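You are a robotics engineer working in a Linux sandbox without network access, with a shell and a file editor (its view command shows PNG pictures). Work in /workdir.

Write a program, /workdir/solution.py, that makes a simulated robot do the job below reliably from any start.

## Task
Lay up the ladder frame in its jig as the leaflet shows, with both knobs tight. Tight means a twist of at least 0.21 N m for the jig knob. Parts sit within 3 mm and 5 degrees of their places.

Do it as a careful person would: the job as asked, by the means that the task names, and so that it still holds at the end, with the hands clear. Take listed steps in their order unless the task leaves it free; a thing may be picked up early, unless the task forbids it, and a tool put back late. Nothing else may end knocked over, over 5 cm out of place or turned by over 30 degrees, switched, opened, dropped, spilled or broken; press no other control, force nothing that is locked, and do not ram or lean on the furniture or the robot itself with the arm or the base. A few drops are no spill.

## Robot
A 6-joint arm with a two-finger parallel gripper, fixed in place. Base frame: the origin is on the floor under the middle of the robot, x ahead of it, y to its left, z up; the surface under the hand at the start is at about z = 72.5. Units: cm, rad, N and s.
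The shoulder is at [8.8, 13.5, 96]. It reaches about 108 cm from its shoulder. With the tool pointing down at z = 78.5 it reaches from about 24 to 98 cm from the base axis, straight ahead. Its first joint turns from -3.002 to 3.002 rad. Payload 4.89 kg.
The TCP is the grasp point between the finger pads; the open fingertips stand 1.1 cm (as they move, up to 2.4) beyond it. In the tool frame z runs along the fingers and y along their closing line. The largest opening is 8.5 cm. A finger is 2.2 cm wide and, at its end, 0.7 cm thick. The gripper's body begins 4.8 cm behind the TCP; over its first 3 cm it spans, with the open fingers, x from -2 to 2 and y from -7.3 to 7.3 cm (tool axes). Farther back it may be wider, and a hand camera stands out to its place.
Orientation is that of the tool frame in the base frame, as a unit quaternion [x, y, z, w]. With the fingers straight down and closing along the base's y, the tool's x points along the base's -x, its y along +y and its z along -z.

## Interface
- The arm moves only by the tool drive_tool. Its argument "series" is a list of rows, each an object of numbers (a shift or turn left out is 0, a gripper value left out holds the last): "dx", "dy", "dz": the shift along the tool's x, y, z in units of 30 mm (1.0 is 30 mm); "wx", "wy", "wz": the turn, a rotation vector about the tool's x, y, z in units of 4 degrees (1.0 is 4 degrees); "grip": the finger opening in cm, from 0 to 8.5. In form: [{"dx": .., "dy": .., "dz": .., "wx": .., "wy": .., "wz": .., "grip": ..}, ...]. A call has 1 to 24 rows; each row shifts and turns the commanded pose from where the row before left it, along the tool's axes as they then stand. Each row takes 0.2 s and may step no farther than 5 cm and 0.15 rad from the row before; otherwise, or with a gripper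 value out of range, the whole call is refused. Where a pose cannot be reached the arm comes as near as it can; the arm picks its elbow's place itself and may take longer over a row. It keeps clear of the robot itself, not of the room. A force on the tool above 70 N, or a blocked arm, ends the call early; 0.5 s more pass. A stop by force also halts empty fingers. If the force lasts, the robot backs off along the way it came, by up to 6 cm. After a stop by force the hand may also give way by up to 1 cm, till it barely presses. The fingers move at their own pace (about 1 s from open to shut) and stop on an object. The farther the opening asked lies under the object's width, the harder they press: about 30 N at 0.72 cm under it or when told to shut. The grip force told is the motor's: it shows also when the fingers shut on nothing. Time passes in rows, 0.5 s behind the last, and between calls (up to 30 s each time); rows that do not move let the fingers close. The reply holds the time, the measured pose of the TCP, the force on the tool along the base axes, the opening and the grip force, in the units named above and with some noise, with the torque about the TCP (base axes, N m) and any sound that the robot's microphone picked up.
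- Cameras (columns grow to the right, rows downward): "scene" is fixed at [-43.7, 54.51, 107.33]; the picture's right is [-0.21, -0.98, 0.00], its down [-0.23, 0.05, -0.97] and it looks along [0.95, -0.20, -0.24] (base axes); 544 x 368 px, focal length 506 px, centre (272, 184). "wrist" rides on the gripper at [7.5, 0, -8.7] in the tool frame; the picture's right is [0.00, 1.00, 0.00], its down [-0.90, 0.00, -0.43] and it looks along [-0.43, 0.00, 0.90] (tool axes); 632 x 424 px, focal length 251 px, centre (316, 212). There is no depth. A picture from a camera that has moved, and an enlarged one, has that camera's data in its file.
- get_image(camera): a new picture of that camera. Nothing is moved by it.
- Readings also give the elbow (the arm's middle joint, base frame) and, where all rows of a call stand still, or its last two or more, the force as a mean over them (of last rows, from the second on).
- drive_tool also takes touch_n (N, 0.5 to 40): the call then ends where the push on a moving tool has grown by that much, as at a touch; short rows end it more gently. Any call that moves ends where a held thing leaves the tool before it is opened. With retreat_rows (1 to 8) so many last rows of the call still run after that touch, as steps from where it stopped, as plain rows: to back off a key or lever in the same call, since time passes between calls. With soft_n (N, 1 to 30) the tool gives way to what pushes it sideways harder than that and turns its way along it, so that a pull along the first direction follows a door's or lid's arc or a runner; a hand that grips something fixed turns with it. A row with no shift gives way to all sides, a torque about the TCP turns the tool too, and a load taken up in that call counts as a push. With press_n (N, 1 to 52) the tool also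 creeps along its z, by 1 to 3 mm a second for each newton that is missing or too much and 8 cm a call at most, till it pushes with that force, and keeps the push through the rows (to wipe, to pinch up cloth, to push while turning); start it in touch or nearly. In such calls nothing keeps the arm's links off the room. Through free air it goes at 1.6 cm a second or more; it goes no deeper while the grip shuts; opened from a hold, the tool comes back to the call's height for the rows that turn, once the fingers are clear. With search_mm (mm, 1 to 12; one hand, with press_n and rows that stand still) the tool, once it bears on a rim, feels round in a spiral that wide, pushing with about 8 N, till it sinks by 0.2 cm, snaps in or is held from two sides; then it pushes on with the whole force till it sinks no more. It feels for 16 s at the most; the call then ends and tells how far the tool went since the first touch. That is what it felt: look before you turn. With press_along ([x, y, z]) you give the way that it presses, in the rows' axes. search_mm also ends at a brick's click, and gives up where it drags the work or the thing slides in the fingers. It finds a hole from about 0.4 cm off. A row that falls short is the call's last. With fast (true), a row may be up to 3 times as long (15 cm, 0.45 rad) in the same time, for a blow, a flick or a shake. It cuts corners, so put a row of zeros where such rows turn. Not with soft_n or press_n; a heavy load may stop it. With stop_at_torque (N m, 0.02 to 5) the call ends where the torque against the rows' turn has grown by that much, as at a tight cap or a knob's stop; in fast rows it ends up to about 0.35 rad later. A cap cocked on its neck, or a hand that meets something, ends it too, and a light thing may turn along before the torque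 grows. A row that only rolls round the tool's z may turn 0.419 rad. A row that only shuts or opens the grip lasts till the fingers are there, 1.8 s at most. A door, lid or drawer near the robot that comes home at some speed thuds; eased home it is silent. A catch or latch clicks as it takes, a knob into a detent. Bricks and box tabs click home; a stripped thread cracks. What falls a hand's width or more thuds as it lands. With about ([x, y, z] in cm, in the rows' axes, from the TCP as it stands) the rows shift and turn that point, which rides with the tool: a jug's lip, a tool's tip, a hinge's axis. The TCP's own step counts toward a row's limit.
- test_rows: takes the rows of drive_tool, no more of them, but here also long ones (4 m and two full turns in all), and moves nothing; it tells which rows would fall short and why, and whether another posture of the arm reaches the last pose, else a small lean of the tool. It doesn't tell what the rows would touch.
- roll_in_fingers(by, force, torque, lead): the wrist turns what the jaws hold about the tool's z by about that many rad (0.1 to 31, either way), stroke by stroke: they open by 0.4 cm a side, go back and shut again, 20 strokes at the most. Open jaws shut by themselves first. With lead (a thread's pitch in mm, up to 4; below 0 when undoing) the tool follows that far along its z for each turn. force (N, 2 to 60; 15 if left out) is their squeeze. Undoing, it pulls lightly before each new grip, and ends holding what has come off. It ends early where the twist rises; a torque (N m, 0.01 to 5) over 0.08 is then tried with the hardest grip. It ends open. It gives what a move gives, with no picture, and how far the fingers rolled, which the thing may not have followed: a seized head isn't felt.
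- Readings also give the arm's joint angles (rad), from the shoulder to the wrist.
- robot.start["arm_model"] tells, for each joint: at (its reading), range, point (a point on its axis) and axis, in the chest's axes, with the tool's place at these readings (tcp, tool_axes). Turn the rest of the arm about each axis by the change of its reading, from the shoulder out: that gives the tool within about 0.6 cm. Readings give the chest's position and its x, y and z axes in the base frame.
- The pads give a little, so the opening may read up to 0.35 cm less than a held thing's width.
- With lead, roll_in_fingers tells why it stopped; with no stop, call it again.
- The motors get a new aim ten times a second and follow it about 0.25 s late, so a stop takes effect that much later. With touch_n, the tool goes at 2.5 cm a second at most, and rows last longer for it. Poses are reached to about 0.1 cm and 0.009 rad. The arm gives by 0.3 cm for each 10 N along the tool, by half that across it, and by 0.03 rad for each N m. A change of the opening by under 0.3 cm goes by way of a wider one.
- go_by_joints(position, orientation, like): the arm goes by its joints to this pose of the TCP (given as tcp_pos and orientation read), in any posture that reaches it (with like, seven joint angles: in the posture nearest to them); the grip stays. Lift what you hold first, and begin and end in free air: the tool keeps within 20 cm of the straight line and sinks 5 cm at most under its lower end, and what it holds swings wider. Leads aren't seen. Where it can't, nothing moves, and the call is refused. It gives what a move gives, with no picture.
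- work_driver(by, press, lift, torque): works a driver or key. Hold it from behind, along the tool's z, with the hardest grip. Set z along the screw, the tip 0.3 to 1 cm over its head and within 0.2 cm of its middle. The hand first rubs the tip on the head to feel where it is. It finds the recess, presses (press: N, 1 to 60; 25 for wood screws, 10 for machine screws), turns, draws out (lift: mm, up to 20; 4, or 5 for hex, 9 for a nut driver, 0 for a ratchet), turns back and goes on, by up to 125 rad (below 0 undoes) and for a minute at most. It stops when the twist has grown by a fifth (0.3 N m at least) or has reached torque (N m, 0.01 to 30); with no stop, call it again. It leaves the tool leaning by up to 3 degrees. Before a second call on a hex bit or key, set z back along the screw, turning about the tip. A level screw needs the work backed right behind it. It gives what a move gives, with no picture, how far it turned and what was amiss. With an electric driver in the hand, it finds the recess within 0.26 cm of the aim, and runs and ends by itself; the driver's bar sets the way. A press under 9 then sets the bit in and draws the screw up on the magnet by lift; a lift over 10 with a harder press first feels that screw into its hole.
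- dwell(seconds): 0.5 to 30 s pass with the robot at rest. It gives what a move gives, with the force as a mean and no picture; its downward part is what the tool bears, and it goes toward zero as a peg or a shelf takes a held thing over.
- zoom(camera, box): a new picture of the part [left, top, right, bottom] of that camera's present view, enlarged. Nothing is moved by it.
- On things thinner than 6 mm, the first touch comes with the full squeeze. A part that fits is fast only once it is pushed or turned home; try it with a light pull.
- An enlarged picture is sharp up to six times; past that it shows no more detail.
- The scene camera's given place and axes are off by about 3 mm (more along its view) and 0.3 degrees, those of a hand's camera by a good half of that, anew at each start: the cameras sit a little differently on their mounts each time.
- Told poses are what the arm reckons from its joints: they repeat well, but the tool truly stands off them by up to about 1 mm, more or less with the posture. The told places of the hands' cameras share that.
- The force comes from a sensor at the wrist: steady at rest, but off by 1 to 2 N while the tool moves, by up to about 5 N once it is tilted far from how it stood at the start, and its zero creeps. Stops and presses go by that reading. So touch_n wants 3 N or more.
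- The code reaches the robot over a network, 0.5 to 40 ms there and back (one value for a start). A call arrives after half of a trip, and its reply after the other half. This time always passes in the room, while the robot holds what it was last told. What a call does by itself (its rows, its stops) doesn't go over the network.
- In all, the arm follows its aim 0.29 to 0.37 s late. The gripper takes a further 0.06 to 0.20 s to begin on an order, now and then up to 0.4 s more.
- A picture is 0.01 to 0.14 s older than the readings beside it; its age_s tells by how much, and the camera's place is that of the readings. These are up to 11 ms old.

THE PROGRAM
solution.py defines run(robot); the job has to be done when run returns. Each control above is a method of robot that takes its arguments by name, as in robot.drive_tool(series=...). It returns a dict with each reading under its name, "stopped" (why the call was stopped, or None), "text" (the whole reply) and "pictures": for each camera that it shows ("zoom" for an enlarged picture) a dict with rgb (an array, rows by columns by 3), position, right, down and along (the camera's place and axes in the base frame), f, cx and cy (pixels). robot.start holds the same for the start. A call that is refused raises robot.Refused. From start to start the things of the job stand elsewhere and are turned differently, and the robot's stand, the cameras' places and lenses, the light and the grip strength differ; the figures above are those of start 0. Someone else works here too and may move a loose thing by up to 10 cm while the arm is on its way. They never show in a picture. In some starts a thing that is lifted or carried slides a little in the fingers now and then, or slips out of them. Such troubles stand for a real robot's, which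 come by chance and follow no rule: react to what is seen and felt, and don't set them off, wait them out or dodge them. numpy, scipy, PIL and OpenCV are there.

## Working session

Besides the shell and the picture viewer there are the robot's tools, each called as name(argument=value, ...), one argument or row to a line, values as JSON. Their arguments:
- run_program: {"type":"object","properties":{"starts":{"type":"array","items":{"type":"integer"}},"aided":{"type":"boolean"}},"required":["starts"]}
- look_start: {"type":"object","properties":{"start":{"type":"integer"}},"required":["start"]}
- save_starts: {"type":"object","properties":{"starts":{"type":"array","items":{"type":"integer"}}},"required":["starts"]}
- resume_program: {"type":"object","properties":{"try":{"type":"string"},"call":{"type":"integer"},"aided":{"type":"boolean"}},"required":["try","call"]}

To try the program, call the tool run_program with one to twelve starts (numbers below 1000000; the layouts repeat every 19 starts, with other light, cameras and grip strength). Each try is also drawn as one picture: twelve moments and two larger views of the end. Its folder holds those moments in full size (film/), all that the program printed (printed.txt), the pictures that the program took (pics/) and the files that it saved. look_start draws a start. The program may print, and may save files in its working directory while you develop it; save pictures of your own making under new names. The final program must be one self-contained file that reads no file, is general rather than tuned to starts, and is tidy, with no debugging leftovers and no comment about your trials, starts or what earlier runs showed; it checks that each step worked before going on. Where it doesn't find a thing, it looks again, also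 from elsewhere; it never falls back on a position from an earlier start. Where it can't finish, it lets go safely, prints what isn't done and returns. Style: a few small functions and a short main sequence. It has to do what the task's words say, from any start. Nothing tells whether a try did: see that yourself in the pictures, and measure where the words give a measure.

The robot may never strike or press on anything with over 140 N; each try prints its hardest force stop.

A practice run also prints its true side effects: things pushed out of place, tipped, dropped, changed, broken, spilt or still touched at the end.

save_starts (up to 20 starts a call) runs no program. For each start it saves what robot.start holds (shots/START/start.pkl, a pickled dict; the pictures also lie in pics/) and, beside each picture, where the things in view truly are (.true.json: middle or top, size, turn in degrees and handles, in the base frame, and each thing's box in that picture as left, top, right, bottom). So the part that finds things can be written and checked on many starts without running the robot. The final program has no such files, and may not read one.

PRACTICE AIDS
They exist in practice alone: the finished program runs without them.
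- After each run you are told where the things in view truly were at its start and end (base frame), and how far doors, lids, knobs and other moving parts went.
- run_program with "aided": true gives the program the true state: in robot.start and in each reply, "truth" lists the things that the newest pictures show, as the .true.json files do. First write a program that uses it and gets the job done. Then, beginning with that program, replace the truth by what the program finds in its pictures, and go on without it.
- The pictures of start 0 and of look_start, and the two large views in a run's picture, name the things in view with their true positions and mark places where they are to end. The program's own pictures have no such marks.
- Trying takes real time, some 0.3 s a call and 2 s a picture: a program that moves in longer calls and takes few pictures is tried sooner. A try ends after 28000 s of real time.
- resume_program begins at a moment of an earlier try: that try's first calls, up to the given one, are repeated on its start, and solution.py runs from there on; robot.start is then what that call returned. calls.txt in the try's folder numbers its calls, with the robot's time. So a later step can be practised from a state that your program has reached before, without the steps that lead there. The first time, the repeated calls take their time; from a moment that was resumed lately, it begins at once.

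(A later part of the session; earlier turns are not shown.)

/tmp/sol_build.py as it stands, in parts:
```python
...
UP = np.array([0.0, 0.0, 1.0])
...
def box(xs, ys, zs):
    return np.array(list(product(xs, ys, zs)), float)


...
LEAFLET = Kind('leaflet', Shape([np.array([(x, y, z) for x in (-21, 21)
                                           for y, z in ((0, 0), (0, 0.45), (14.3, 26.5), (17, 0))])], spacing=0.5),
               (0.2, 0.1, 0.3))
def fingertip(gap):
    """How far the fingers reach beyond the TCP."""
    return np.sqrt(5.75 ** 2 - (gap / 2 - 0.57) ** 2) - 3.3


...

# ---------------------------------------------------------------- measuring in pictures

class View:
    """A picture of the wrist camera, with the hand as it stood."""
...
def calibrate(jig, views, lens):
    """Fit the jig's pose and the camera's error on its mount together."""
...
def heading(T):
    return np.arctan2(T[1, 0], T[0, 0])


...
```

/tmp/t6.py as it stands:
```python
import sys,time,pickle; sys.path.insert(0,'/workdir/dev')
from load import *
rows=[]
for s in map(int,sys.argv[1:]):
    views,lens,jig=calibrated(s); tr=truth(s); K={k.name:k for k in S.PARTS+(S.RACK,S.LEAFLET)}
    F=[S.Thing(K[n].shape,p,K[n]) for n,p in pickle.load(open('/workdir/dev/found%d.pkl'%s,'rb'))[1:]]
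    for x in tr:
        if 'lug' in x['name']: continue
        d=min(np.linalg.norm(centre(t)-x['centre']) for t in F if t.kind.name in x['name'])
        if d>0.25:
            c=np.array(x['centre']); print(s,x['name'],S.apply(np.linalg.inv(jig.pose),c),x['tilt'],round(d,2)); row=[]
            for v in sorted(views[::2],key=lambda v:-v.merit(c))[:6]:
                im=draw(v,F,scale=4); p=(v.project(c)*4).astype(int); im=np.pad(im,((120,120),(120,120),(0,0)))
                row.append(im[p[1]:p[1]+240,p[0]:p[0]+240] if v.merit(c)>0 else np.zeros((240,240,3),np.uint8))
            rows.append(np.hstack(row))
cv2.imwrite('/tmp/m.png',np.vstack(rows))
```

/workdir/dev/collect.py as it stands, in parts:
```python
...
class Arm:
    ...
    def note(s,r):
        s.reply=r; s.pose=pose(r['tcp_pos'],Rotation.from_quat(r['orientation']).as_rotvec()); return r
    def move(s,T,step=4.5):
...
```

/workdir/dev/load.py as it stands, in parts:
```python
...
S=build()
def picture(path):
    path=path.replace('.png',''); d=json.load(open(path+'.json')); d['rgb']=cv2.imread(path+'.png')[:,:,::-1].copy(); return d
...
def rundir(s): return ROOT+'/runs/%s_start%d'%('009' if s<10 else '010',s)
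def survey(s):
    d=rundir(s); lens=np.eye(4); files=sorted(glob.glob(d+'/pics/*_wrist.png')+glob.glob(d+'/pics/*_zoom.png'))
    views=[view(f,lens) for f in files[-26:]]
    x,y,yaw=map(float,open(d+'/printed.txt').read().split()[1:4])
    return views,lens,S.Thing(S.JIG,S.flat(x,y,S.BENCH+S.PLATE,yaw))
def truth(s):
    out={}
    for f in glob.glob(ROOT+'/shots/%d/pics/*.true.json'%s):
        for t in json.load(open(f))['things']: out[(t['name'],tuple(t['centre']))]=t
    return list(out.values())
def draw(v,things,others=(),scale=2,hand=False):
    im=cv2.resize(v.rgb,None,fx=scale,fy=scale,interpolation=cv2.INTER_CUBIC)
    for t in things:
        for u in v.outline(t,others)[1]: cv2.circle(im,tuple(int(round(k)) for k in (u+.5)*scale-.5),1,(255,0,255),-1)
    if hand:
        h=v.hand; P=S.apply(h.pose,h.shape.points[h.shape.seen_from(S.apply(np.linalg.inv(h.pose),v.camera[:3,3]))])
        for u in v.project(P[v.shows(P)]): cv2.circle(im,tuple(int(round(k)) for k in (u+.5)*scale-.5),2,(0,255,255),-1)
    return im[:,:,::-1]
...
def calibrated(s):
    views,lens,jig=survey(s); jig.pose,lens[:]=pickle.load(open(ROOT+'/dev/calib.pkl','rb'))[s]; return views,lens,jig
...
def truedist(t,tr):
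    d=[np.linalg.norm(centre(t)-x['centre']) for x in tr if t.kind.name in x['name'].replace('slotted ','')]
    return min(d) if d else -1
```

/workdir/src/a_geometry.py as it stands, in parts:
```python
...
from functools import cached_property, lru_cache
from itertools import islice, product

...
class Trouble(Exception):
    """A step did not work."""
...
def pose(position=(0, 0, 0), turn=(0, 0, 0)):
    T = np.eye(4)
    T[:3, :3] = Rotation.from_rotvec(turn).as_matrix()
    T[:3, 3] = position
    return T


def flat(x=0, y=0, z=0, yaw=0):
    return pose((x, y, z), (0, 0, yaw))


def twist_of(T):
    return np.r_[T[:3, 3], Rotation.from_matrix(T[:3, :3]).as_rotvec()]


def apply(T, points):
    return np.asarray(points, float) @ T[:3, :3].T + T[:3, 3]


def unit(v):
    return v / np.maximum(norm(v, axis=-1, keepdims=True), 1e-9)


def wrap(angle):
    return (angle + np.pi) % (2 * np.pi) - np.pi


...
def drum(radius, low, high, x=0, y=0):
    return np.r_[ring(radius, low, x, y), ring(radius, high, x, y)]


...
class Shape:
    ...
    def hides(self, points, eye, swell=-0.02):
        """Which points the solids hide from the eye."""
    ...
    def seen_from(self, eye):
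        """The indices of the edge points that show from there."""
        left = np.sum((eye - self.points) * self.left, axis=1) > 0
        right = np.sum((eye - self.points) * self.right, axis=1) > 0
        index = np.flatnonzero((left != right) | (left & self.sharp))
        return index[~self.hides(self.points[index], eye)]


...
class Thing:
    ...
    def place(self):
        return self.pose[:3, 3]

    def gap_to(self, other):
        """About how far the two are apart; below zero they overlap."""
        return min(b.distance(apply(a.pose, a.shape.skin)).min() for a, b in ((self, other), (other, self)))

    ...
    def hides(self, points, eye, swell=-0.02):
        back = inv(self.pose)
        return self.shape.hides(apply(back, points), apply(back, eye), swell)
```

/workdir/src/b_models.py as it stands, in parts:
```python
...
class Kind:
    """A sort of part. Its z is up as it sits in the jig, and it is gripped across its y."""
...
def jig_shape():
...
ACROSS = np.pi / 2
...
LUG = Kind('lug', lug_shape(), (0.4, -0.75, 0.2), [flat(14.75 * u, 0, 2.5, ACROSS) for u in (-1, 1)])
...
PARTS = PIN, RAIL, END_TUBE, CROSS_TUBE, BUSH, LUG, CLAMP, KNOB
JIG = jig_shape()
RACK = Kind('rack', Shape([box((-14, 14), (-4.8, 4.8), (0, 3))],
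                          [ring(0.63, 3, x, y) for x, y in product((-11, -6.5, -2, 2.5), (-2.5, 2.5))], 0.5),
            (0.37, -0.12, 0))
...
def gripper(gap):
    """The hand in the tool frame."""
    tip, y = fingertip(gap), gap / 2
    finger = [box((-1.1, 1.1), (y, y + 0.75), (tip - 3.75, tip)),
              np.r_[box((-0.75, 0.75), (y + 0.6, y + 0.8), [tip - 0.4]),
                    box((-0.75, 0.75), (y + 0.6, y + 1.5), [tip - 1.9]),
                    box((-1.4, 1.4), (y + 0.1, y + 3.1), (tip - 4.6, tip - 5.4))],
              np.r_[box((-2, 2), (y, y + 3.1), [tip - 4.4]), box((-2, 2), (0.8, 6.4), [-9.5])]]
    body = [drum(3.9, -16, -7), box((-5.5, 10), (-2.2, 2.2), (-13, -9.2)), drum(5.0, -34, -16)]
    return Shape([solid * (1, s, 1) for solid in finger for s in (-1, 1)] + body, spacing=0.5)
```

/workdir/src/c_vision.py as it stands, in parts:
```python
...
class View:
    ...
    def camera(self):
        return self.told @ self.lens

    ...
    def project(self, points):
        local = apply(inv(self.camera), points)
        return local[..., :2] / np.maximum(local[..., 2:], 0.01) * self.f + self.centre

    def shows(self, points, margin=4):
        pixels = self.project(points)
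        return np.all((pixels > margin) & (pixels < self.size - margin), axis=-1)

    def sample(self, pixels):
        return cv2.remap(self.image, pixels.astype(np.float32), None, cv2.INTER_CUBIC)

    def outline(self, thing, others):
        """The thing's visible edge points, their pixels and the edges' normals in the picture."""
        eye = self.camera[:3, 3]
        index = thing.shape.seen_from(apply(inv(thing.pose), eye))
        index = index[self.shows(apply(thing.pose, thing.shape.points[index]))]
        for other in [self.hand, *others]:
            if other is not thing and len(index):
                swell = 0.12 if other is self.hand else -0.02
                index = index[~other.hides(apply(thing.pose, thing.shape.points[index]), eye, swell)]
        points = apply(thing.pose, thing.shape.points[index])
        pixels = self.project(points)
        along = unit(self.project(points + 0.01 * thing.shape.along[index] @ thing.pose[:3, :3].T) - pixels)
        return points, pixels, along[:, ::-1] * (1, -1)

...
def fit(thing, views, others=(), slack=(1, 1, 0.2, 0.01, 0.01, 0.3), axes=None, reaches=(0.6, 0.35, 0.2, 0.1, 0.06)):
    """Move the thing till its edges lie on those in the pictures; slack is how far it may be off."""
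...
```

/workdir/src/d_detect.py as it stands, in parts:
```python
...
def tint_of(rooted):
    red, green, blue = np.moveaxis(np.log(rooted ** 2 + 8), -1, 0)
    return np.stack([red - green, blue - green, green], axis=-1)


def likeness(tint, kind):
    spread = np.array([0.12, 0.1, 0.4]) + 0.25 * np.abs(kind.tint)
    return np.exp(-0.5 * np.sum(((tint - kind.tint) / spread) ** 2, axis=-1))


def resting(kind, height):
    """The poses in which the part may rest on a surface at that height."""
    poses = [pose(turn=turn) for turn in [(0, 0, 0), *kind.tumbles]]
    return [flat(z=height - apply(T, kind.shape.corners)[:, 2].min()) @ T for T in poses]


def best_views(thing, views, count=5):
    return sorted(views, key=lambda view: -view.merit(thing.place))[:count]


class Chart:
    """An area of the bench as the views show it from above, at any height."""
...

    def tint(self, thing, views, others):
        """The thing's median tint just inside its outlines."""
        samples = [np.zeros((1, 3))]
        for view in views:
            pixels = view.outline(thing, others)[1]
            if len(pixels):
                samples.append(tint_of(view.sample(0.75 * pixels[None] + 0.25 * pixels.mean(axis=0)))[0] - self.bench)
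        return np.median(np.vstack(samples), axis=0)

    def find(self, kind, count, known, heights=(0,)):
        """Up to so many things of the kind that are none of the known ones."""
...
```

View /tmp/m.png

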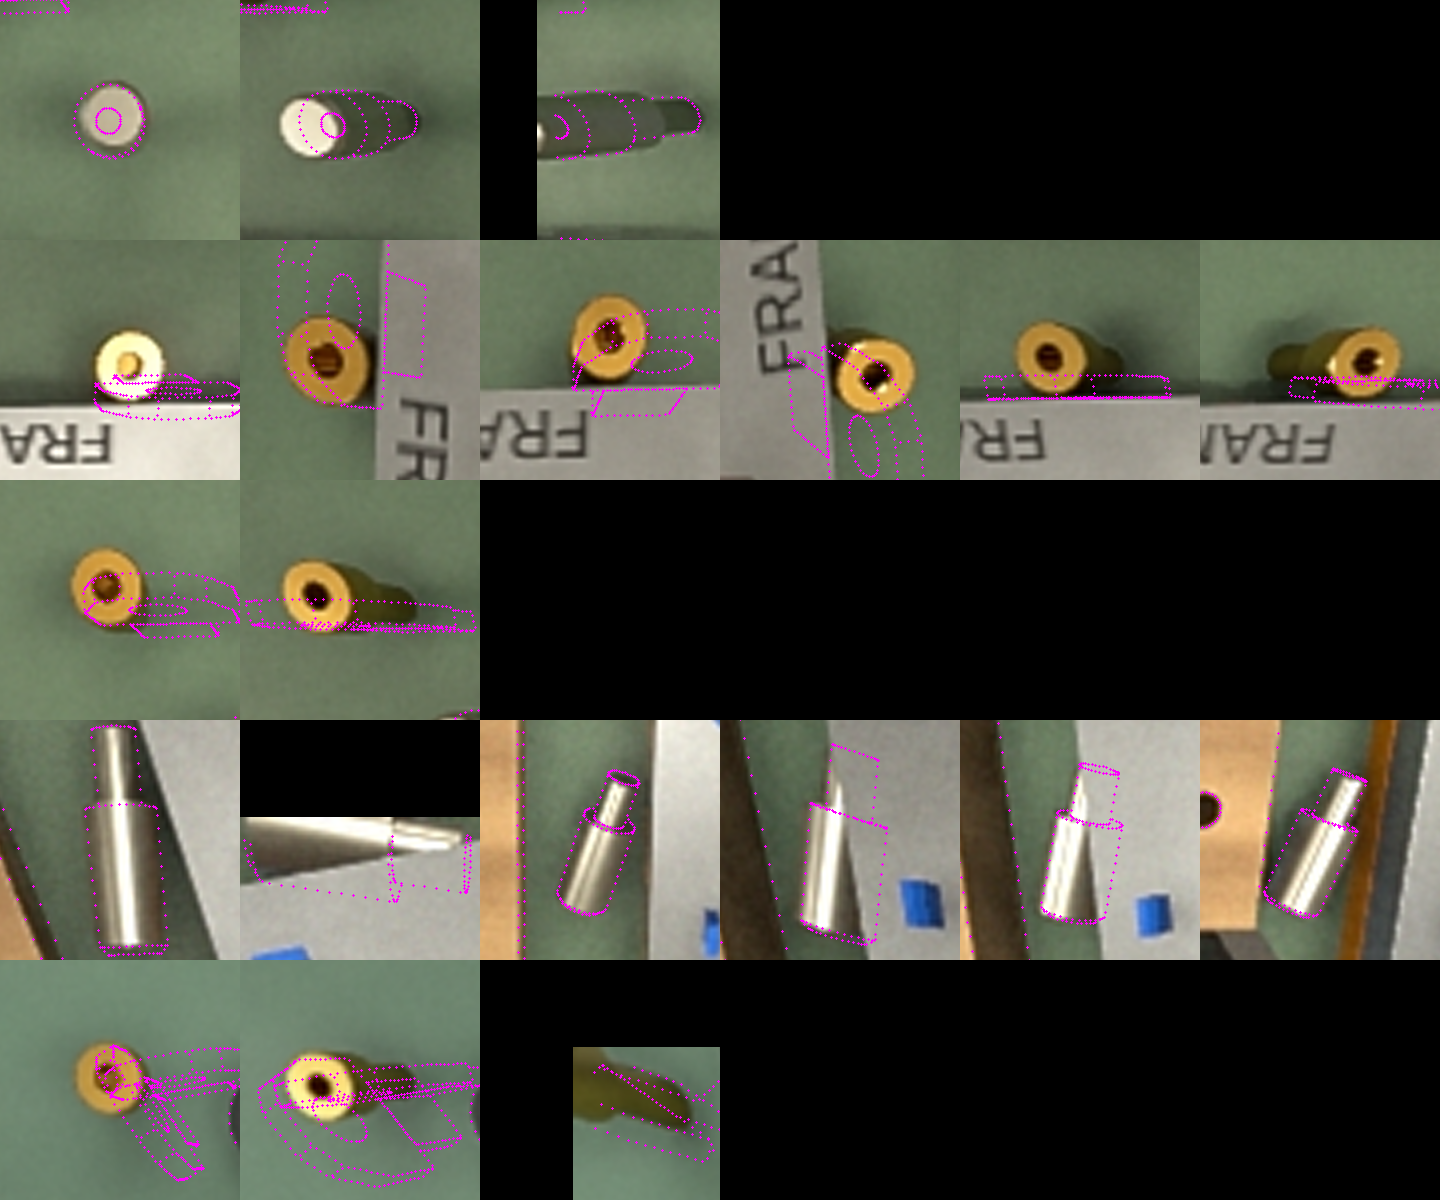

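```bash
cd /workdir && python - <<'EOF'
s=open('src/d_detect.py').read()
a=s.index("    def tint(self")
s=s[:a]+'''    def find(self, wanted, known, heights):
        """The best matches for the wanted kinds, one for each entry, that are none of the known things."""
        candidates, found, wanted = [], [], list(wanted)
        for kind in dict.fromkeys(wanted):
            reaches = (3, 2, 1.2, 0.6, 0.3) if kind is LEAFLET else (0.6, 0.35, 0.2, 0.1)
            for rest in (rest for height in heights(kind) for rest in resting(kind, height)):
                guesses = (guess for guess in self.guesses(kind, rest) if is_apart(guess, known))
                for thing in islice(guesses, wanted.count(kind) + 3):
                    views = best_views(thing, self.views)
                    fit(thing, views, known, (2, 2, 0.3, 0.02, 0.02, 0.2), reaches=reaches)
                    thing.edge=thing.score
                    thing.score *= 0.4 + 0.6 * self.colour_match(thing, views, known)
                    candidates.append(thing)
        self.rest=[]
        for thing in sorted(candidates, key=lambda thing: -thing.score):
            if is_apart(thing, known + found):
                if thing.kind in wanted:
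                    wanted.remove(thing.kind)
                    found.append(thing)
                else: self.rest.append(thing)
        return found

    def colour_match(self, thing, views, others):
        """How well the thing's top has the colour of its kind, from 0 to 1."""
        corners = apply(thing.pose, thing.shape.solids[0])
        top = corners[corners[:, 2] > corners[:, 2].max() - 0.7]
        points = np.vstack([top + share * (top.mean(axis=0) - top) for share in (0.2, 0.35, 0.5)]) + 0.05 * UP
        marks = [np.zeros(1)]
        for view in views:
            shown = points[view.visible(points, [other for other in others if other is not thing])]
            if len(shown):
                marks.append(likeness(tint_of(view.sample(view.project(shown)[None]))[0] - self.bench, thing.kind))
        return min(1.0, np.concatenate(marks).mean() / 0.5) if thing.kind is not LEAFLET else 1.0


def is_apart(thing, others):
    return all(thing.gap_to(other) > -0.45 for other in others if other is not thing)
'''
open('src/d_detect.py','w').write(s)
s=open('src/c_vision.py').read()
a=s.index("    def outline(self"); b=s.index("        points = apply(thing.pose, thing.shape.points[index])\n        pixels")
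s=s[:a]+'''    def visible(self, points, others):
        """Which points are in the picture, with neither the hand nor the others before them."""
        shown, eye = self.shows(points), self.camera[:3, 3]
        for other in [self.hand, *others]:
            shown[shown] = ~other.hides(points[shown], eye, 0.12 if other is self.hand else -0.02)
        return shown

    def outline(self, thing, others):
        """The thing's visible edge points, their pixels and the edges' normals in the picture."""
        index = thing.shape.seen_from(apply(inv(thing.pose), self.camera[:3, 3]))
        others = [other for other in others if other is not thing]
        index = index[self.visible(apply(thing.pose, thing.shape.points[index]), others)]
'''+s[b:]
open('src/c_vision.py','w').write(s)
EOF
cat > /tmp/t4.py <<'EOF'
import sys,time,pickle; sys.path.insert(0,'/workdir/dev')
from load import *
cv2.setNumThreads(1)
for s in map(int,sys.argv[1:]):
    views,lens,jig=calibrated(s); tr=truth(s); views=views[::2]; known=[jig]; t=time.time(); line=''
    for group in ((S.LEAFLET,S.RACK),(S.RAIL,S.CLAMP,S.CROSS_TUBE,S.END_TUBE),(S.LUG,S.KNOB,S.BUSH,S.PIN)):
        if S.LUG not in group: ch=S.Chart(views,jig.pose@S.flat(-2,8,-3.6),(132,76),list(known))
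        G=ch.find([k for k in group for _ in range(max(1,len(k.seats)))],known,lambda k:[0.6] if k is S.LUG else [0,1.2] if k is S.PIN else [0])
        for k in group:
            g=[x for x in G if x.kind is k]
            line+='|'+k.name[:2]+' '+' '.join('%.0f%s%s'%(100*x.score,'L'*int(x.pose[2,2]<.8),'!' if truedist(x,tr)>0.3 else '') for x in g)+'('+' '.join('%.0f%s'%(100*x.score,'*' if 0<=truedist(x,tr)<0.5 else '') for x in [x for x in ch.rest if x.kind is k][:1])+')'
        known+=G
    print(s,'%.0fs'%(time.time()-t),line,flush=True)
    pickle.dump([(x.kind.name if x.kind else 'jig',x.pose) for x in known],open('/workdir/dev/found%d.pkl'%s,'wb'))
EOF
export OMP_NUM_THREADS=1 OPENBLAS_NUM_THREADS=1; python /tmp/t4.py 0 1 2 3 4 5 6 7 8 9 > /tmp/o1 & python /tmp/t4.py 10 11 12 13 14 15 16 17 18 > /tmp/o2; wait; cat /tmp/o1 /tmp/o2
```

```text
0 8s |le 96()|ra 96()|ra 92 91()|cl 90 81(72)|cr 88()|en 88 85()|lu 77 77(49)|kn 92 91(24)|bu 84 81 78 64L(34)|pi 83 82 79 78(32)
1 9s |le 96()|ra 95()|ra 93 92()|cl 93 92()|cr 92()|en 89 85()|lu 77 73(57)|kn 93 92(25)|bu 88 86 84 81(39)|pi 84 81 81 78(39)
2 8s |le 95()|ra 94()|ra 93 92()|cl 94 93(52)|cr 91()|en 91 90()|lu 76 74(23)|kn 91 90(29)|bu 88 84 80 78(34)|pi 87 87 81 79(33)
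3 8s |le 97()|ra 94()|ra 92 92()|cl 92 86()|cr 84()|en 88 88()|lu 74 38!(37)|kn 91 87(26)|bu 83 83 81 80(38)|pi 81 77 76 72(33)
4 8s |le 96()|ra 95()|ra 93 90()|cl 94 93()|cr 91()|en 88 88()|lu 79 78(23)|kn 93 91(22)|bu 89 85 85 85(33)|pi 85 76 75 56L(42)
5 8s |le 96()|ra 96()|ra 93 91()|cl 94 93(67)|cr 89()|en 88 86()|lu 74 73(40)|kn 92 91(24)|bu 89 88 83 79(25)|pi 85 84 79 77(39)
6 8s |le 93()|ra 94()|ra 91 91()|cl 93 91(56)|cr 88()|en 85 85()|lu 73 72(46)|kn 90 87(26)|bu 86 85 84 82(36)|pi 82 77 77 76(38)
7 8s |le 96()|ra 93()|ra 92 90()|cl 92 91(56)|cr 88()|en 86 85()|lu 76 75(38)|kn 90 79(32)|bu 82 76 71 62(31)|pi 80 77 73 73(36)
8 8s |le 94()|ra 96()|ra 92 91()|cl 91 89()|cr 88()|en 88 85()|lu 73 73(39)|kn 93 87(17)|bu 84 82 79 77(35)|pi 82 80 76 54L(40)
9 8s |le 95()|ra 96()|ra 93 93()|cl 93 93()|cr 86()|en 88 83()|lu 77 75(33)|kn 92 92(25)|bu 88 87 85 55L(30)|pi 83 81 81 79(39)
10 8s |le 95()|ra 96()|ra 94 93()|cl 91 90(33)|cr 90()|en 90 86()|lu 77 76(39)|kn 93 90(24)|bu 87 86 85 85(35)|pi 86 80 79 78(40)
11 8s |le 95()|ra 95()|ra 93 93()|cl 93 90(48)|cr 90()|en 91 88()|lu 77 76(51)|kn 93 93(28)|bu 85 85 80 80(36)|pi 82 82 80 77(36)
12 8s |le 96()|ra 96()|ra 95 93()|cl 94 93(65)|cr 84()|en 90 89()|lu 80 79(55)|kn 94 93(28)|bu 90 89 86 84(41)|pi 86 85 83 76(37)
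13 8s |le 95()|ra 95()|ra 93 92()|cl 94 93(40)|cr 84()|en 88 85()|lu 76 76(52)|kn 90 87(26)|bu 85 84 82 81(30)|pi 84 82 80 78(38)
14 8s |le 96()|ra 97()|ra 93 92()|cl 93 93(31)|cr 82()|en 88 88()|lu 76 62!(47)|kn 90 90(23)|bu 86 85 81 79(31)|pi 81 81 79 77(32)
15 8s |le 95(86)|ra 96()|ra 93 91()|cl 94 93(44)|cr 77()|en 90 87()|lu 76 46!(40)|kn 93 92(21)|bu 87 85 85 50L(29)|pi 81 81 80 74(32)
16 8s |le 95()|ra 96()|ra 92 90()|cl 92 89(53)|cr 89()|en 88 86()|lu 75 72(47)|kn 91 91(22)|bu 88 83 82 69(41)|pi 84 82 77 77(28)
17 8s |le 96()|ra 90()|ra 91 91()|cl 93 92(45)|cr 79()|en 84 84()|lu 74 73(28)|kn 92 91(26)|bu 75 74 72 59(31)|pi 82 80 75 75(31)
18 8s |le 96()|ra 95()|ra 93 91()|cl 94 90()|cr 85()|en 88 88()|lu 80 78(46)|kn 93 92(29)|bu 89 88 87 81(30)|pi 84 79 77 75(40)
```

```bash
cd /workdir && sed -i "s/        if 'lug' in x\['name'\]: continue//; s/print(s,x\['name'\],/print(s,x,/" /tmp/t6.py && python /tmp/t6.py 3 14 15; python - <<'EOF'
import sys; sys.path.insert(0,'/workdir/dev')
from load import *
for s in range(19):
    F=pickle.load(open('/workdir/dev/found%d.pkl'%s,'rb')); R=[p for n,p in F if n=='rack'][0]; J=F[0][1]; L=[p for n,p in F if n=='leaflet'][0]
    print(s,[S.twist_of(np.linalg.inv(R)@p)[[0,1,2,5]].round(2).tolist() for n,p in F if n=='lug'],S.twist_of(np.linalg.inv(J)@L)[[0,1,2,5]].round(2))
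EOF
```

```text
3 {'name': 'lifting lug', 'centre': [88.4, 26.6, 76.2], 'size': [4.2, 0.6, 6.3], 'yaw': -44.0, 'tilt': 0, 'foot_top_z': [73.1, 79.4], 'box': [375, 212, 388, 234]} [28.697 13.803  0.129] 0 1.23
14 {'name': 'lifting lug', 'centre': [70.9, 13.5, 76.2], 'size': [4.2, 0.6, 6.3], 'yaw': -46.0, 'tilt': 0, 'foot_top_z': [73.1, 79.4], 'box': [307, 206, 319, 228]} [25.568  2.223  0.103] 0 0.54
15 {'name': 'lifting lug', 'centre': [69.9, 16.3, 76.2], 'size': [4.2, 0.6, 6.3], 'yaw': -45.0, 'tilt': 0, 'foot_top_z': [73.1, 79.4], 'box': [323, 219, 338, 243]} [27.96   3.402  0.18 ] 0 4.63
0 [[11.52, 0.01, 3.03, -1.58], [7.01, 0.03, 2.99, -1.57]] [-9.17 24.45 -3.53 -0.02]
1 [[11.51, 0.02, 3.0, -1.57], [7.0, 0.02, 2.97, -1.57]] [11.58 23.76 -3.53 -0.  ]
2 [[11.53, 0.07, 2.83, -1.58], [7.05, 0.08, 2.87, -1.58]] [-10.09  23.18  -3.58  -0.02]
3 [[7.05, 0.04, 2.87, -1.55], [11.29, 1.17, 2.75, -1.52]] [-11.36  21.84  -3.46   0.06]
4 [[7.02, 0.04, 2.99, -1.58], [11.51, 0.07, 3.03, -1.57]] [-11.77  21.39  -3.53  -0.06]
5 [[7.01, -0.01, 2.96, -1.58], [11.54, 0.04, 2.96, -1.55]] [ 1.59 21.63 -3.54  0.02]
6 [[11.53, 0.03, 2.97, -1.58], [7.02, 0.03, 2.96, -1.59]] [-5.28 25.34 -3.55 -0.01]
7 [[7.04, -0.0, 3.04, -1.58], [11.52, 0.0, 3.07, -1.57]] [-10.57  22.05  -3.57  -0.08]
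8 [[11.5, 0.02, 2.97, -1.56], [6.96, 0.01, 2.96, -1.59]] [ 3.27 24.95 -3.58 -0.02]
9 [[7.0, 0.03, 2.99, -1.58], [11.51, 0.01, 3.03, -1.58]] [ 0.93 22.56 -3.54 -0.09]
10 [[11.54, 0.01, 3.01, -1.57], [7.01, 0.02, 3.0, -1.57]] [ 3.2  23.99 -3.54  0.02]
11 [[11.53, 0.03, 2.87, -1.58], [7.01, 0.04, 2.91, -1.58]] [ 1.13 23.24 -3.56  0.03]
12 [[7.0, 0.03, 3.02, -1.57], [11.48, 0.02, 3.01, -1.57]] [-2.03 21.2  -3.57  0.01]
13 [[7.0, -0.06, 2.87, -1.57], [11.52, 0.01, 2.95, -1.56]] [ 5.75 23.21 -3.59  0.02]
14 [[11.53, -0.03, 3.01, -1.57], [6.85, 0.02, 3.45, -1.5]] [-12.16  19.57  -3.45  -0.03]
15 [[11.52, 0.03, 3.05, -1.57], [11.47, 1.33, 2.79, 1.49]] [-8.94 21.61 -3.53 -0.05]
16 [[11.49, -0.0, 2.98, -1.57], [7.02, -0.01, 2.95, -1.58]] [-3.99 22.05 -3.61  0.06]
17 [[11.53, 0.0, 2.87, -1.57], [7.05, 0.03, 2.86, -1.58]] [ 1.03 19.61 -3.46 -0.07]
18 [[7.03, 0.01, 2.98, -1.57], [11.51, 0.02, 2.99, -1.56]] [ 3.12 18.37 -3.54 -0.06]
```

View /tmp/m.png

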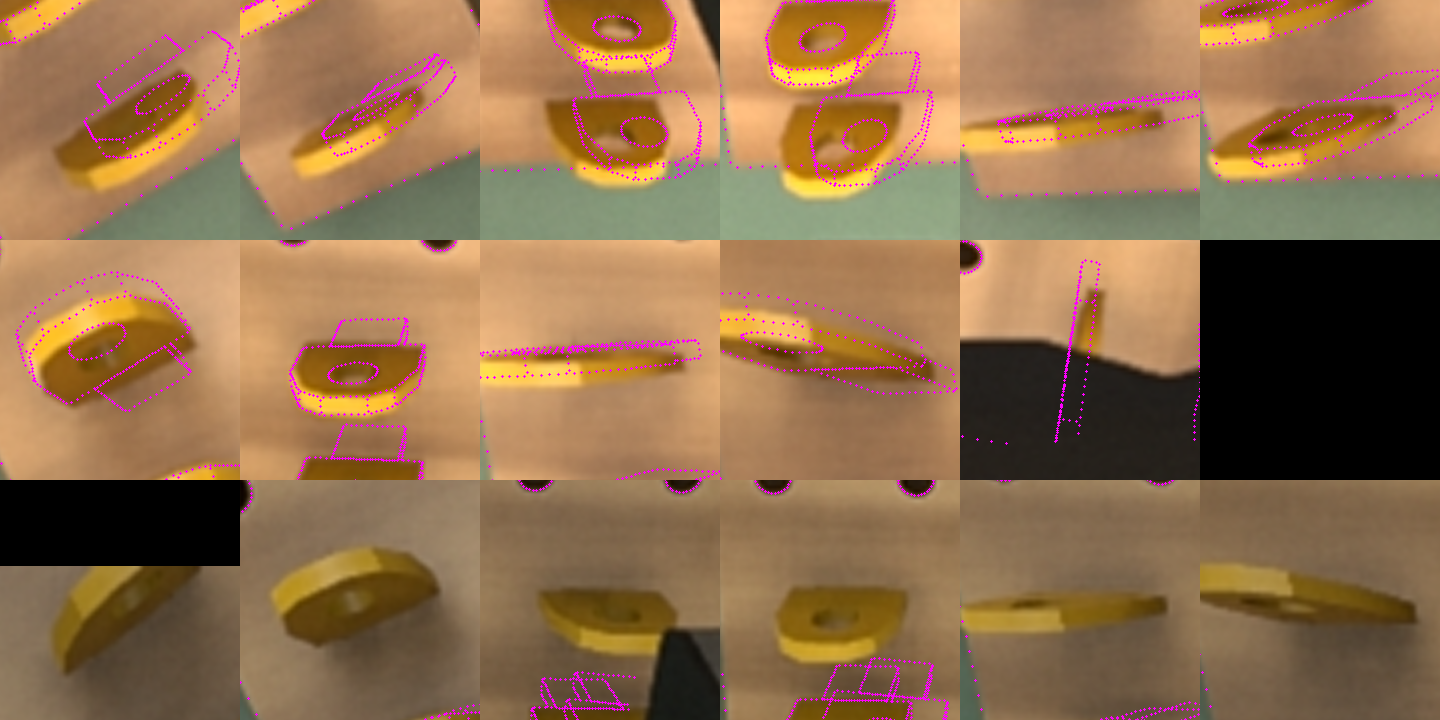

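```bash
cd /workdir && python - <<'EOF'
s=open('src/d_detect.py').read()
s=s.replace('''                guesses = (guess for guess in self.guesses(kind, rest) if is_apart(guess, known))
''','''                slots = [Thing(kind.shape, rack.pose @ flat(x, 0, 3, ACROSS), kind)
                         for rack in known for x in (7, 11.5) if kind is LUG and rack.kind is RACK]
                guesses = (guess for guess in chain(slots, self.guesses(kind, rest)) if is_apart(guess, known))
''')
open('src/d_detect.py','w').write(s)
s=open('src/a_geometry.py').read()
s=s.replace("import islice, product","import chain, islice, product")
open('src/a_geometry.py','w').write(s)
s=open('src/b_models.py').read()
s=s.replace("JIG = jig_shape()","JIG = Kind('jig', jig_shape(), (0.15, 0.17, 0.35))")
open('src/b_models.py','w').write(s)
s=open('dev/load.py').read()
s=s.replace("S.Thing(S.JIG,S.flat(x,y,S.BENCH+S.PLATE,yaw))","S.Thing(S.JIG.shape,S.flat(x,y,S.BENCH+S.PLATE,yaw),S.JIG)")
open('dev/load.py','w').write(s)
EOF
cat > src/e_arm.py <<'EOF'


# ---------------------------------------------------------------- the arm

def tool_pose(position, yaw, pitch=0):
    """The fingers point down, leaning by pitch toward the heading yaw."""
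    return flat(*position, yaw) @ pose(turn=(0, np.pi - pitch, 0))


def posture(T):
    """For a pose of the tool: how far the arm is stretched, and the angles of its first and last joint."""
    wrist = T[:3, 3] - 24.2 * T[:3, 2] - (6, 0, 96)
    first = np.arctan2(wrist[1], wrist[0]) - np.arcsin(min(1, 13.3 / norm(wrist[:2])))
    side = np.array([-np.sin(first), np.cos(first), 0])
    back = unit(np.cross(side, T[:3, 2]))
    return norm(wrist + 10 * back - 13.3 * side), first, np.arctan2(-T[:3, 1] @ back, T[:3, 0] @ back)


def reachable(T, spare=1.0):
    stretch, _, last = posture(T)
    return 20 < stretch < 81 - 1.5 * spare and abs(last) < 3.0 - 0.15 * spare


def lean_and_yaw(T):
    axis = np.cross(-UP, T[:3, 2])
    lean = unit(axis) * np.arctan2(norm(axis), -T[2, 2])
    y = Rotation.from_rotvec(-lean).apply(T[:3, 1])
    return lean, np.arctan2(-y[0], y[1])


def way(start, goal, step):
    """Poses along a straight line; the hand turns the way round that its last joint allows."""
    (lean0, yaw0), (lean1, yaw1) = lean_and_yaw(start), lean_and_yaw(goal)
    _, first, last = np.subtract(posture(goal), posture(start))
    turn = first - last + wrap(yaw1 - yaw0 - first + last)
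    shift = goal[:3, 3] - start[:3, 3]
    count = int(max(norm(shift) / step, np.hypot(turn, norm(lean1 - lean0)) / 0.13)) + 1
    return [pose(start[:3, 3] + t * shift, lean0 + t * (lean1 - lean0)) @ tool_pose((0, 0, 0), yaw0 + t * turn)
            for t in np.linspace(0, 1, count + 1)[1:]]


class Arm:
    def __init__(self, robot):
        self.robot, self.lens = robot, np.eye(4)
        self.note(robot.start)

    def note(self, reply, aim=None):
        """Keep the readings, and the commanded pose as long as the arm has followed it."""
        self.reply, self.gap = reply, reply['finger_gap']
        self.pose = pose(reply['tcp_pos'], Rotation.from_quat(reply['orientation']).as_rotvec())
        followed = aim is not None and not reply['stopped'] and norm(aim[:3, 3] - self.pose[:3, 3]) < 0.25
        self.aim = aim if followed else self.pose
        return reply

    def follow(self, poses, **options):
        """Drive through the poses; false where the arm stopped early."""
        for first in range(0, len(poses), 24):
            part, rows = poses[first:first + 24], []
            for before, after in zip([poses[first - 1] if first else self.aim, *part], part):
                step = twist_of(inv(before) @ after) / np.repeat((3, np.radians(4)), 3)
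                rows.append(dict(zip(('dx', 'dy', 'dz', 'wx', 'wy', 'wz'), step.tolist())))
            if self.note(self.robot.drive_tool(series=rows, **options), part[-1])['stopped']:
                return False
        return True

    def move(self, *goals, step=4.0):
        poses = [self.aim]
        for goal in goals:
            poses += way(poses[-1], goal, step)
        if not self.follow(poses[1:]):
            raise Trouble('the arm stopped: %s' % self.reply['stopped'])

    def feel(self, goal, force=5, step=0.4):
        """Move gently; false where the tool touched something on the way."""
        return self.follow(way(self.aim, goal, step), touch_n=force)

    def grip(self, opening):
        self.note(self.robot.drive_tool(series=[{'grip': float(np.clip(opening, 0, 8.5))}]), self.aim)

    def hand(self):
        return Thing(gripper(round(self.gap, 1)), self.pose)

    def view(self):
        return View(self.robot.get_image(camera='wrist')['pictures']['wrist'], self.hand(), self.lens)

    def enlarge(self, view, points):
        """A closer picture of those of the points that the view shows."""
        pixels = view.project(points[view.shows(points)])
        if len(pixels) == 0:
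            return []
        low, high = pixels.min(axis=0), pixels.max(axis=0)
        size = view.size * np.clip(1.3 * ((high - low) / view.size).max(), 0.25, 0.7)
        corner = np.clip((low + high - size) / 2, 0, view.size - size)
        reply = self.robot.zoom(camera='wrist', box=[int(k) for k in (*corner, *(corner + size))])
        return [View(reply['pictures']['zoom'], view.hand, self.lens)]
EOF
cat > /tmp/t7.py <<'EOF'
import sys,time,pickle; sys.path.insert(0,'/workdir/dev')
from load import *
for s in range(19):
    d=rundir(s); lens=np.eye(4); fs=sorted(glob.glob(d+'/pics/*_wrist.png'))[1:-13]; _,_,jig=calibrated(s); line=''
    for n in range(1,len(fs)+1):
        V=[view(f,lens) for f in fs[:n]]; t=time.time()
        ch=S.Chart(V,S.flat(*V[0].camera[:2,3]*1.25,S.BENCH),(120,120),[])
        g=ch.find([S.JIG],[],lambda k:[0])
        line+=' | %.2f err %.2f %.3f %.0fs'%(g[0].score,np.linalg.norm(g[0].place-jig.place),S.wrap(2*(S.heading(g[0].pose)-S.heading(jig.pose)))/2,time.time()-t) if g else ' none'
    print(s,pickle.load(open('/workdir/shots/%d/start.pkl'%s,'rb'))['tcp_pos'],line,flush=True)
EOF
python /tmp/t7.py
```

```text
0 [61.35, 2.26, 100.09]  | 0.76 err 0.25 -0.002 1s
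1 [59.69, -10.26, 102.52]  | 0.74 err 0.18 -0.004 1s
2 [35.59, 33.43, 106.61]  | 0.81 err 0.26 0.004 1s
3 [23.16, 39.26, 110.25]  | 0.77 err 0.87 0.001 1s
4 [45.68, -10.05, 108.44]  | 0.79 err 0.25 0.001 1s
5 [46.91, 22.04, 108.58]  | 0.77 err 0.23 -0.001 1s
6 [54.41, 13.49, 100.74]  | 0.74 err 0.24 -0.008 1s
7 [56.66, -8.5, 110.53]  | 0.73 err 0.36 -0.002 1s
8 [50.06, 20.99, 107.69]  | 0.72 err 0.32 0.002 1s
9 [51.67, -8.6, 101.18]  | 0.76 err 0.61 0.009 1s
10 [16.97, 42.64, 100.75]  | 0.78 err 0.21 -0.001 1s
11 [28.74, 47.46, 104.83]  | 0.82 err 0.06 -0.002 1s
12 [33.55, 35.0, 110.6]  | 0.79 err 0.15 -0.002 1s
13 [27.72, 44.09, 106.0]  | 0.78 err 0.40 -0.004 1s
14 [42.47, -15.95, 103.89]  | 0.74 err 0.24 0.007 1s
15 [31.07, 48.96, 100.81]  | 0.82 err 0.31 0.001 1s
16 [55.52, -7.19, 108.3]  | 0.75 err 0.54 0.008 1s
17 [53.08, 0.64, 108.34]  | 0.70 err 0.42 0.003 1s
18 [46.37, 32.75, 109.86]  | 0.80 err 0.09 -0.002 1s
```

```bash
cd /workdir && cat > src/z_probe.txt <<'EOF'


def find_jig(arm):
    x, y, _ = arm.pose[:3, 3]
    az = np.arctan2(y, x)
    arm.move(tool_pose((x, y, 112), 0), tool_pose((50 * np.cos(az), 50 * np.sin(az), 118), az, -0.15))
    views = [arm.view()]
    jig = Chart(views, flat(*views[0].camera[:2, 3] * 1.25, BENCH), (120, 120), []).find([JIG], [], lambda kind: [0])[0]
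    if jig.pose[:2, 1] @ jig.place[:2] < 0:
        jig.pose = jig.pose @ flat(yaw=np.pi)
    jig.pose = flat(*jig.place[:2], BENCH + PLATE, heading(jig.pose))
    views = []
    for u, v, dy in ((0, 0, 0), (-8, 0, -1.4), (8, 0, 1.4), (0, 12, 0), (0, -12, 0)):
        T = tool_pose((0, 0, 0), heading(jig.pose) + np.pi / 2 + dy, -0.2)
        T[:3, 3] = apply(jig.pose, (u, v, 0)) - T[:3, :3] @ ((7.5, 0, -8.7) + 30 * np.array([-0.24, 0, 0.97]))
        arm.move(T)
        views.append(arm.view())
    calibrate(jig, views, arm.lens)
    print('jig', twist_of(jig.pose).round(3), twist_of(arm.lens).round(4), jig.score)
    return jig


def run(robot):
    np.set_printoptions(suppress=True, precision=3, linewidth=170)
    arm = Arm(robot)
    jig = find_jig(arm)
    J = jig.pose
    for gap in (0, 3.0):
        arm.grip(gap)
        arm.move(J @ tool_pose((4, 0, 12), np.pi / 2), J @ tool_pose((4, 0, 3.2), np.pi / 2))
        arm.feel(J @ tool_pose((4, 0, 1), np.pi / 2), 3, 0.15)
        print('plate', arm.gap, (inv(J) @ arm.pose)[:3, 3], fingertip(arm.gap), arm.reply['force'])
        if gap == 0: print(arm.reply['text'])
        arm.move(J @ tool_pose((4, 0, 12), np.pi / 2))
    for d in (0.5, 0.9, 1.2, 1.5, 1.9, 2.3, 2.7):
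        P = (-4, 12 + 1.5 + d)
        arm.move(J @ tool_pose((*P, 12), 0), J @ tool_pose((*P, 3.0), 0))
        ok = arm.feel(J @ tool_pose((*P, -3.6 + 2.3 + 0.2), 0), 3, 0.2)
        q = (inv(J) @ arm.pose)[:3, 3]
        print('side', d, ok, round(q[1] - 12 - arm.gap / 2, 2), 'above tip', round(fingertip(arm.gap) - q[2], 2), arm.reply['force'], arm.gap)
        arm.move(J @ tool_pose((*P, 4), 0))
    for d in (0.9, 1.25, 1.6):
        P = (-4, 12 + d)
        arm.move(J @ tool_pose((*P, 8), np.pi / 2), J @ tool_pose((*P, 3.0), np.pi / 2))
        ok = arm.feel(J @ tool_pose((*P, -3.6 + 2.3 + 0.2), np.pi / 2), 3, 0.2)
        q = (inv(J) @ arm.pose)[:3, 3]
        print('edge', d, ok, round(q[1] - 12, 2), 'above tip', round(fingertip(arm.gap) - q[2], 2), arm.reply['force'], arm.gap)
        arm.move(J @ tool_pose((*P, 4), np.pi / 2))
    for yaw in (0, np.pi / 2):
      for depth in (1.0, 2.0, 2.7, 3.3):
        arm.move(J @ tool_pose((-4, 17.5, 4), yaw), J @ tool_pose((-4, 17.5 if yaw == 0 else 15, fingertip(3.0) - depth), yaw))
        ok = arm.feel(J @ tool_pose((-4, 12.5, fingertip(3.0) - depth), yaw), 3, 0.15)
        q = (inv(J) @ arm.pose)[:3, 3]
        print('lateral', yaw, depth, ok, round(q[1] - 12 - (arm.gap / 2 if yaw == 0 else 0), 2), arm.reply['force'], arm.gap)
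        arm.move(J @ tool_pose((-4, 17.5, fingertip(3.0) - depth), yaw))
    arm.move(J @ tool_pose((-4, 17.5, 10), yaw), J @ tool_pose((0, 0, 14), np.pi / 2))
    for gap in (0.6, 2.0, 3.2, 5, 8.5):
        arm.grip(gap)
        v = arm.view()
        robot.zoom(camera='wrist', box=[200, 200, 432, 356])
        print(gap, arm.gap)
EOF
cat src/[a-e]_*.py src/z_probe.txt > solution.py
```

```text
(no output)
```

run_program(
  starts=[1],
)

```text
start 1: the program ran to its end; ended at 162 s after 90 calls; force stops 0; side effects: none; picture: runs/011_start1/film.png
truly, at the start (base frame, cm): jig pin middle [82.7, 13.5, 75.2], turned -9.0 degrees; flanged bush middle [76.7, 37.1, 74.3], turned 23.0 degrees; jig pin middle [46.9, 16.9, 76.4], turned -4.0 degrees; flanged bush middle [52.7, 17.5, 74.3], turned -62.0 degrees; jig pin middle [45.4, 12.6, 75.2], turned 75.0 degrees; flanged bush middle [74.4, 17.2, 74.3], turned 133.0 degrees; jig pin middle [61.3, 0.9, 75.2], turned -34.0 degrees; flanged bush middle [89.2, 28.4, 74.3], turned 19.0 degrees; side rail middle [29.7, 55.9, 73.7], turned 45.0 degrees; slotted end tube middle [9.8, 63.3, 73.7], turned 34.0 degrees; lifting lug middle [71.1, 24.4, 76.2], turned -45.0 degrees; bridge clamp middle [28.5, 36.3, 73.1], turned -39.0 degrees; side rail middle [27.8, 63.6, 73.7], turned 52.0 degrees; slotted end tube middle [25.2, 84.3, 73.7], turned -129.0 degrees; lifting lug middle [74.2, 27.6, 76.2], turned -45.0 degrees; bridge clamp middle [42.4, 21.6, 73.1], turned -44.0 degrees
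truly, at the end (base frame, cm): jig pin middle [82.7, 13.5, 75.2], turned -9.0 degrees; flanged bush middle [76.7, 37.1, 74.3], turned 23.0 degrees; jig pin middle [46.9, 16.9, 76.4], turned -4.0 degrees; flanged bush middle [52.7, 17.5, 74.3], turned -62.0 degrees; jig pin middle [45.4, 12.6, 75.2], turned 75.0 degrees; flanged bush middle [74.4, 17.2, 74.3], turned 133.0 degrees; jig pin middle [61.3, 0.9, 75.2], turned -34.0 degrees; flanged bush middle [89.2, 28.4, 74.3], turned 19.0 degrees; side rail middle [29.7, 55.9, 73.7], turned 45.0 degrees; slotted end tube middle [9.8, 63.3, 73.7], turned 34.0 degrees; lifting lug middle [71.1, 24.4, 76.2], turned -45.0 degrees; bridge clamp middle [28.5, 36.3, 73.1], turned -39.0 degrees; side rail middle [27.8, 63.6, 73.7], turned 52.0 degrees; slotted end tube middle [25.2, 84.3, 73.7], turned -129.0 degrees; lifting lug middle [74.2, 27.6, 76.2], turned -45.0 degrees; bridge clamp middle [42.4, 21.6, 73.1], turned -44.0 degrees
jig [47.657 40.588 76.043 -0.001  0.    -0.785] [-0.186  0.009 -0.327  0.001  0.001 -0.003] 0.8504712800846506
plate 0.0 [3.981 0.036 2.457] 2.4216780755299405 [0.1, 0.2, 0.2]
time_s: 26.6
tcp_pos: [50.5, 37.8, 78.5]
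orientation: [-0.383, 0.924, -0.001, 0.0]
force: [0.1, 0.2, 0.2]
moment: [0.0, -0.01, 0.02]
finger_gap: 0.0
grasp_force: 35.2
joint angles: [0.473, 0.532, 0.0, 1.908, 2.44, 1.573, -0.311]
elbow: [24.9, 10.39, 132.61]
joints allow a turn about the tool's z of: [3.316, -2.618]
chest position: [-0.0, -0.01, 96.01]
chest axes: [[1.0, 0.0, 0.0], [0.0, 1.0, 0.0], [0.0, 0.0, 1.0]]
stopped in row 8: the force on the tool changed by as much as was asked; the commanded pose now lies on the row's line, as far along as the tool got
plate 3.0 [ 4.002 -0.043  3.577] 2.3742929074907657 [-0.8, 1.0, 1.7]
side 0.5 False 0.51 above tip -0.07 [0.0, 0.2, 0.7] 3.0
side 0.9 False 0.87 above tip 0.56 [0.2, 0.1, 0.7] 3.0
side 1.2 False 1.27 above tip 0.58 [0.1, 0.0, 0.2] 3.0
side 1.5 False 1.53 above tip 3.48 [0.8, 1.1, 0.3] 3.0
side 1.9 True 1.82 above tip 3.56 [-0.4, 0.4, 0.2] 3.0
side 2.3 True 2.22 above tip 3.58 [-0.3, -0.1, 1.5] 3.0
side 2.7 False 2.59 above tip 3.56 [0.1, -0.1, 0.7] 3.0
edge 0.9 False 0.94 above tip -0.06 [0.4, 0.2, 0.2] 3.0
edge 1.25 False 1.21 above tip -0.03 [-0.2, 0.2, 0.7] 3.0
edge 1.6 True 1.59 above tip 3.55 [0.0, 0.4, 0.8] 3.0
lateral 0 1.0 False 1.46 [1.1, 0.9, -0.7] 2.96
lateral 0 2.0 False 1.46 [0.7, 0.9, -0.8] 2.96
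lateral 0 2.7 False 1.45 [0.6, 0.6, -0.6] 3.0
lateral 0 3.3 False 1.54 [0.8, 1.1, -0.8] 2.96
lateral 1.5707963267948966 1.0 False 1.2 [0.5, 0.4, -0.7] 3.0
lateral 1.5707963267948966 2.0 False 1.19 [0.3, 0.5, -0.3] 3.0
lateral 1.5707963267948966 2.7 False 1.21 [0.2, 0.4, -0.6] 3.0
lateral 1.5707963267948966 3.3 False 1.2 [0.8, 0.1, -0.6] 3.0
0.6 0.59
2.0 1.99
3.2 3.2
5 4.99
8.5 8.46
```

```bash
cd /workdir && python - <<'EOF'
s=open('src/b_models.py').read()
a=s.index("    finger = [box"); b=s.index("    body = [drum")
s=s[:a]+'''    finger = [box((-1.1, 1.1), (y, y + 0.75), (tip - 3.75, tip)),
              box((-1.1, 1.1), (y + 0.6, y + 1.46), (tip - 3.3, tip - 0.55)),
              np.r_[box((-1.1, 1.1), (y + 0.3, y + 1.5), [tip - 3.3]), box((-2, 2), (y - 0.1, y + 3.1), [tip - 4.7]),
                    box((-2, 2), (0.8, 6.4), [-9.5])]]
'''+s[b:]
s=s.replace("body = [drum(3.9, -16, -7),","body = [box((-2, 2), (-2, 2), (-7, -4.8)), drum(3.9, -16, -7),")
open('src/b_models.py','w').write(s)
EOF
cat > /tmp/t8.py <<'EOF'
import sys,time,pickle; sys.path.insert(0,'/workdir/dev')
from load import *
lens=S.pose((-0.186,0.009,-0.327),(0.001,0.001,-0.003))
fs=sorted(glob.glob('runs/011_start1/pics/*_wrist.png'))[-5:]; zs=sorted(glob.glob('runs/011_start1/pics/*_zoom.png'))
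rows=[]
for i,g in ((0,.59),(2,3.2),(4,8.46)):
    rows.append(np.hstack([cv2.resize(draw(view(f,lens,g),[],hand=True),(948,636),interpolation=cv2.INTER_AREA) for f in (fs[i],zs[i])]))
cv2.imwrite('/tmp/m.png',np.vstack(rows))
EOF
python /tmp/t8.py
```

```text
(no output)
```

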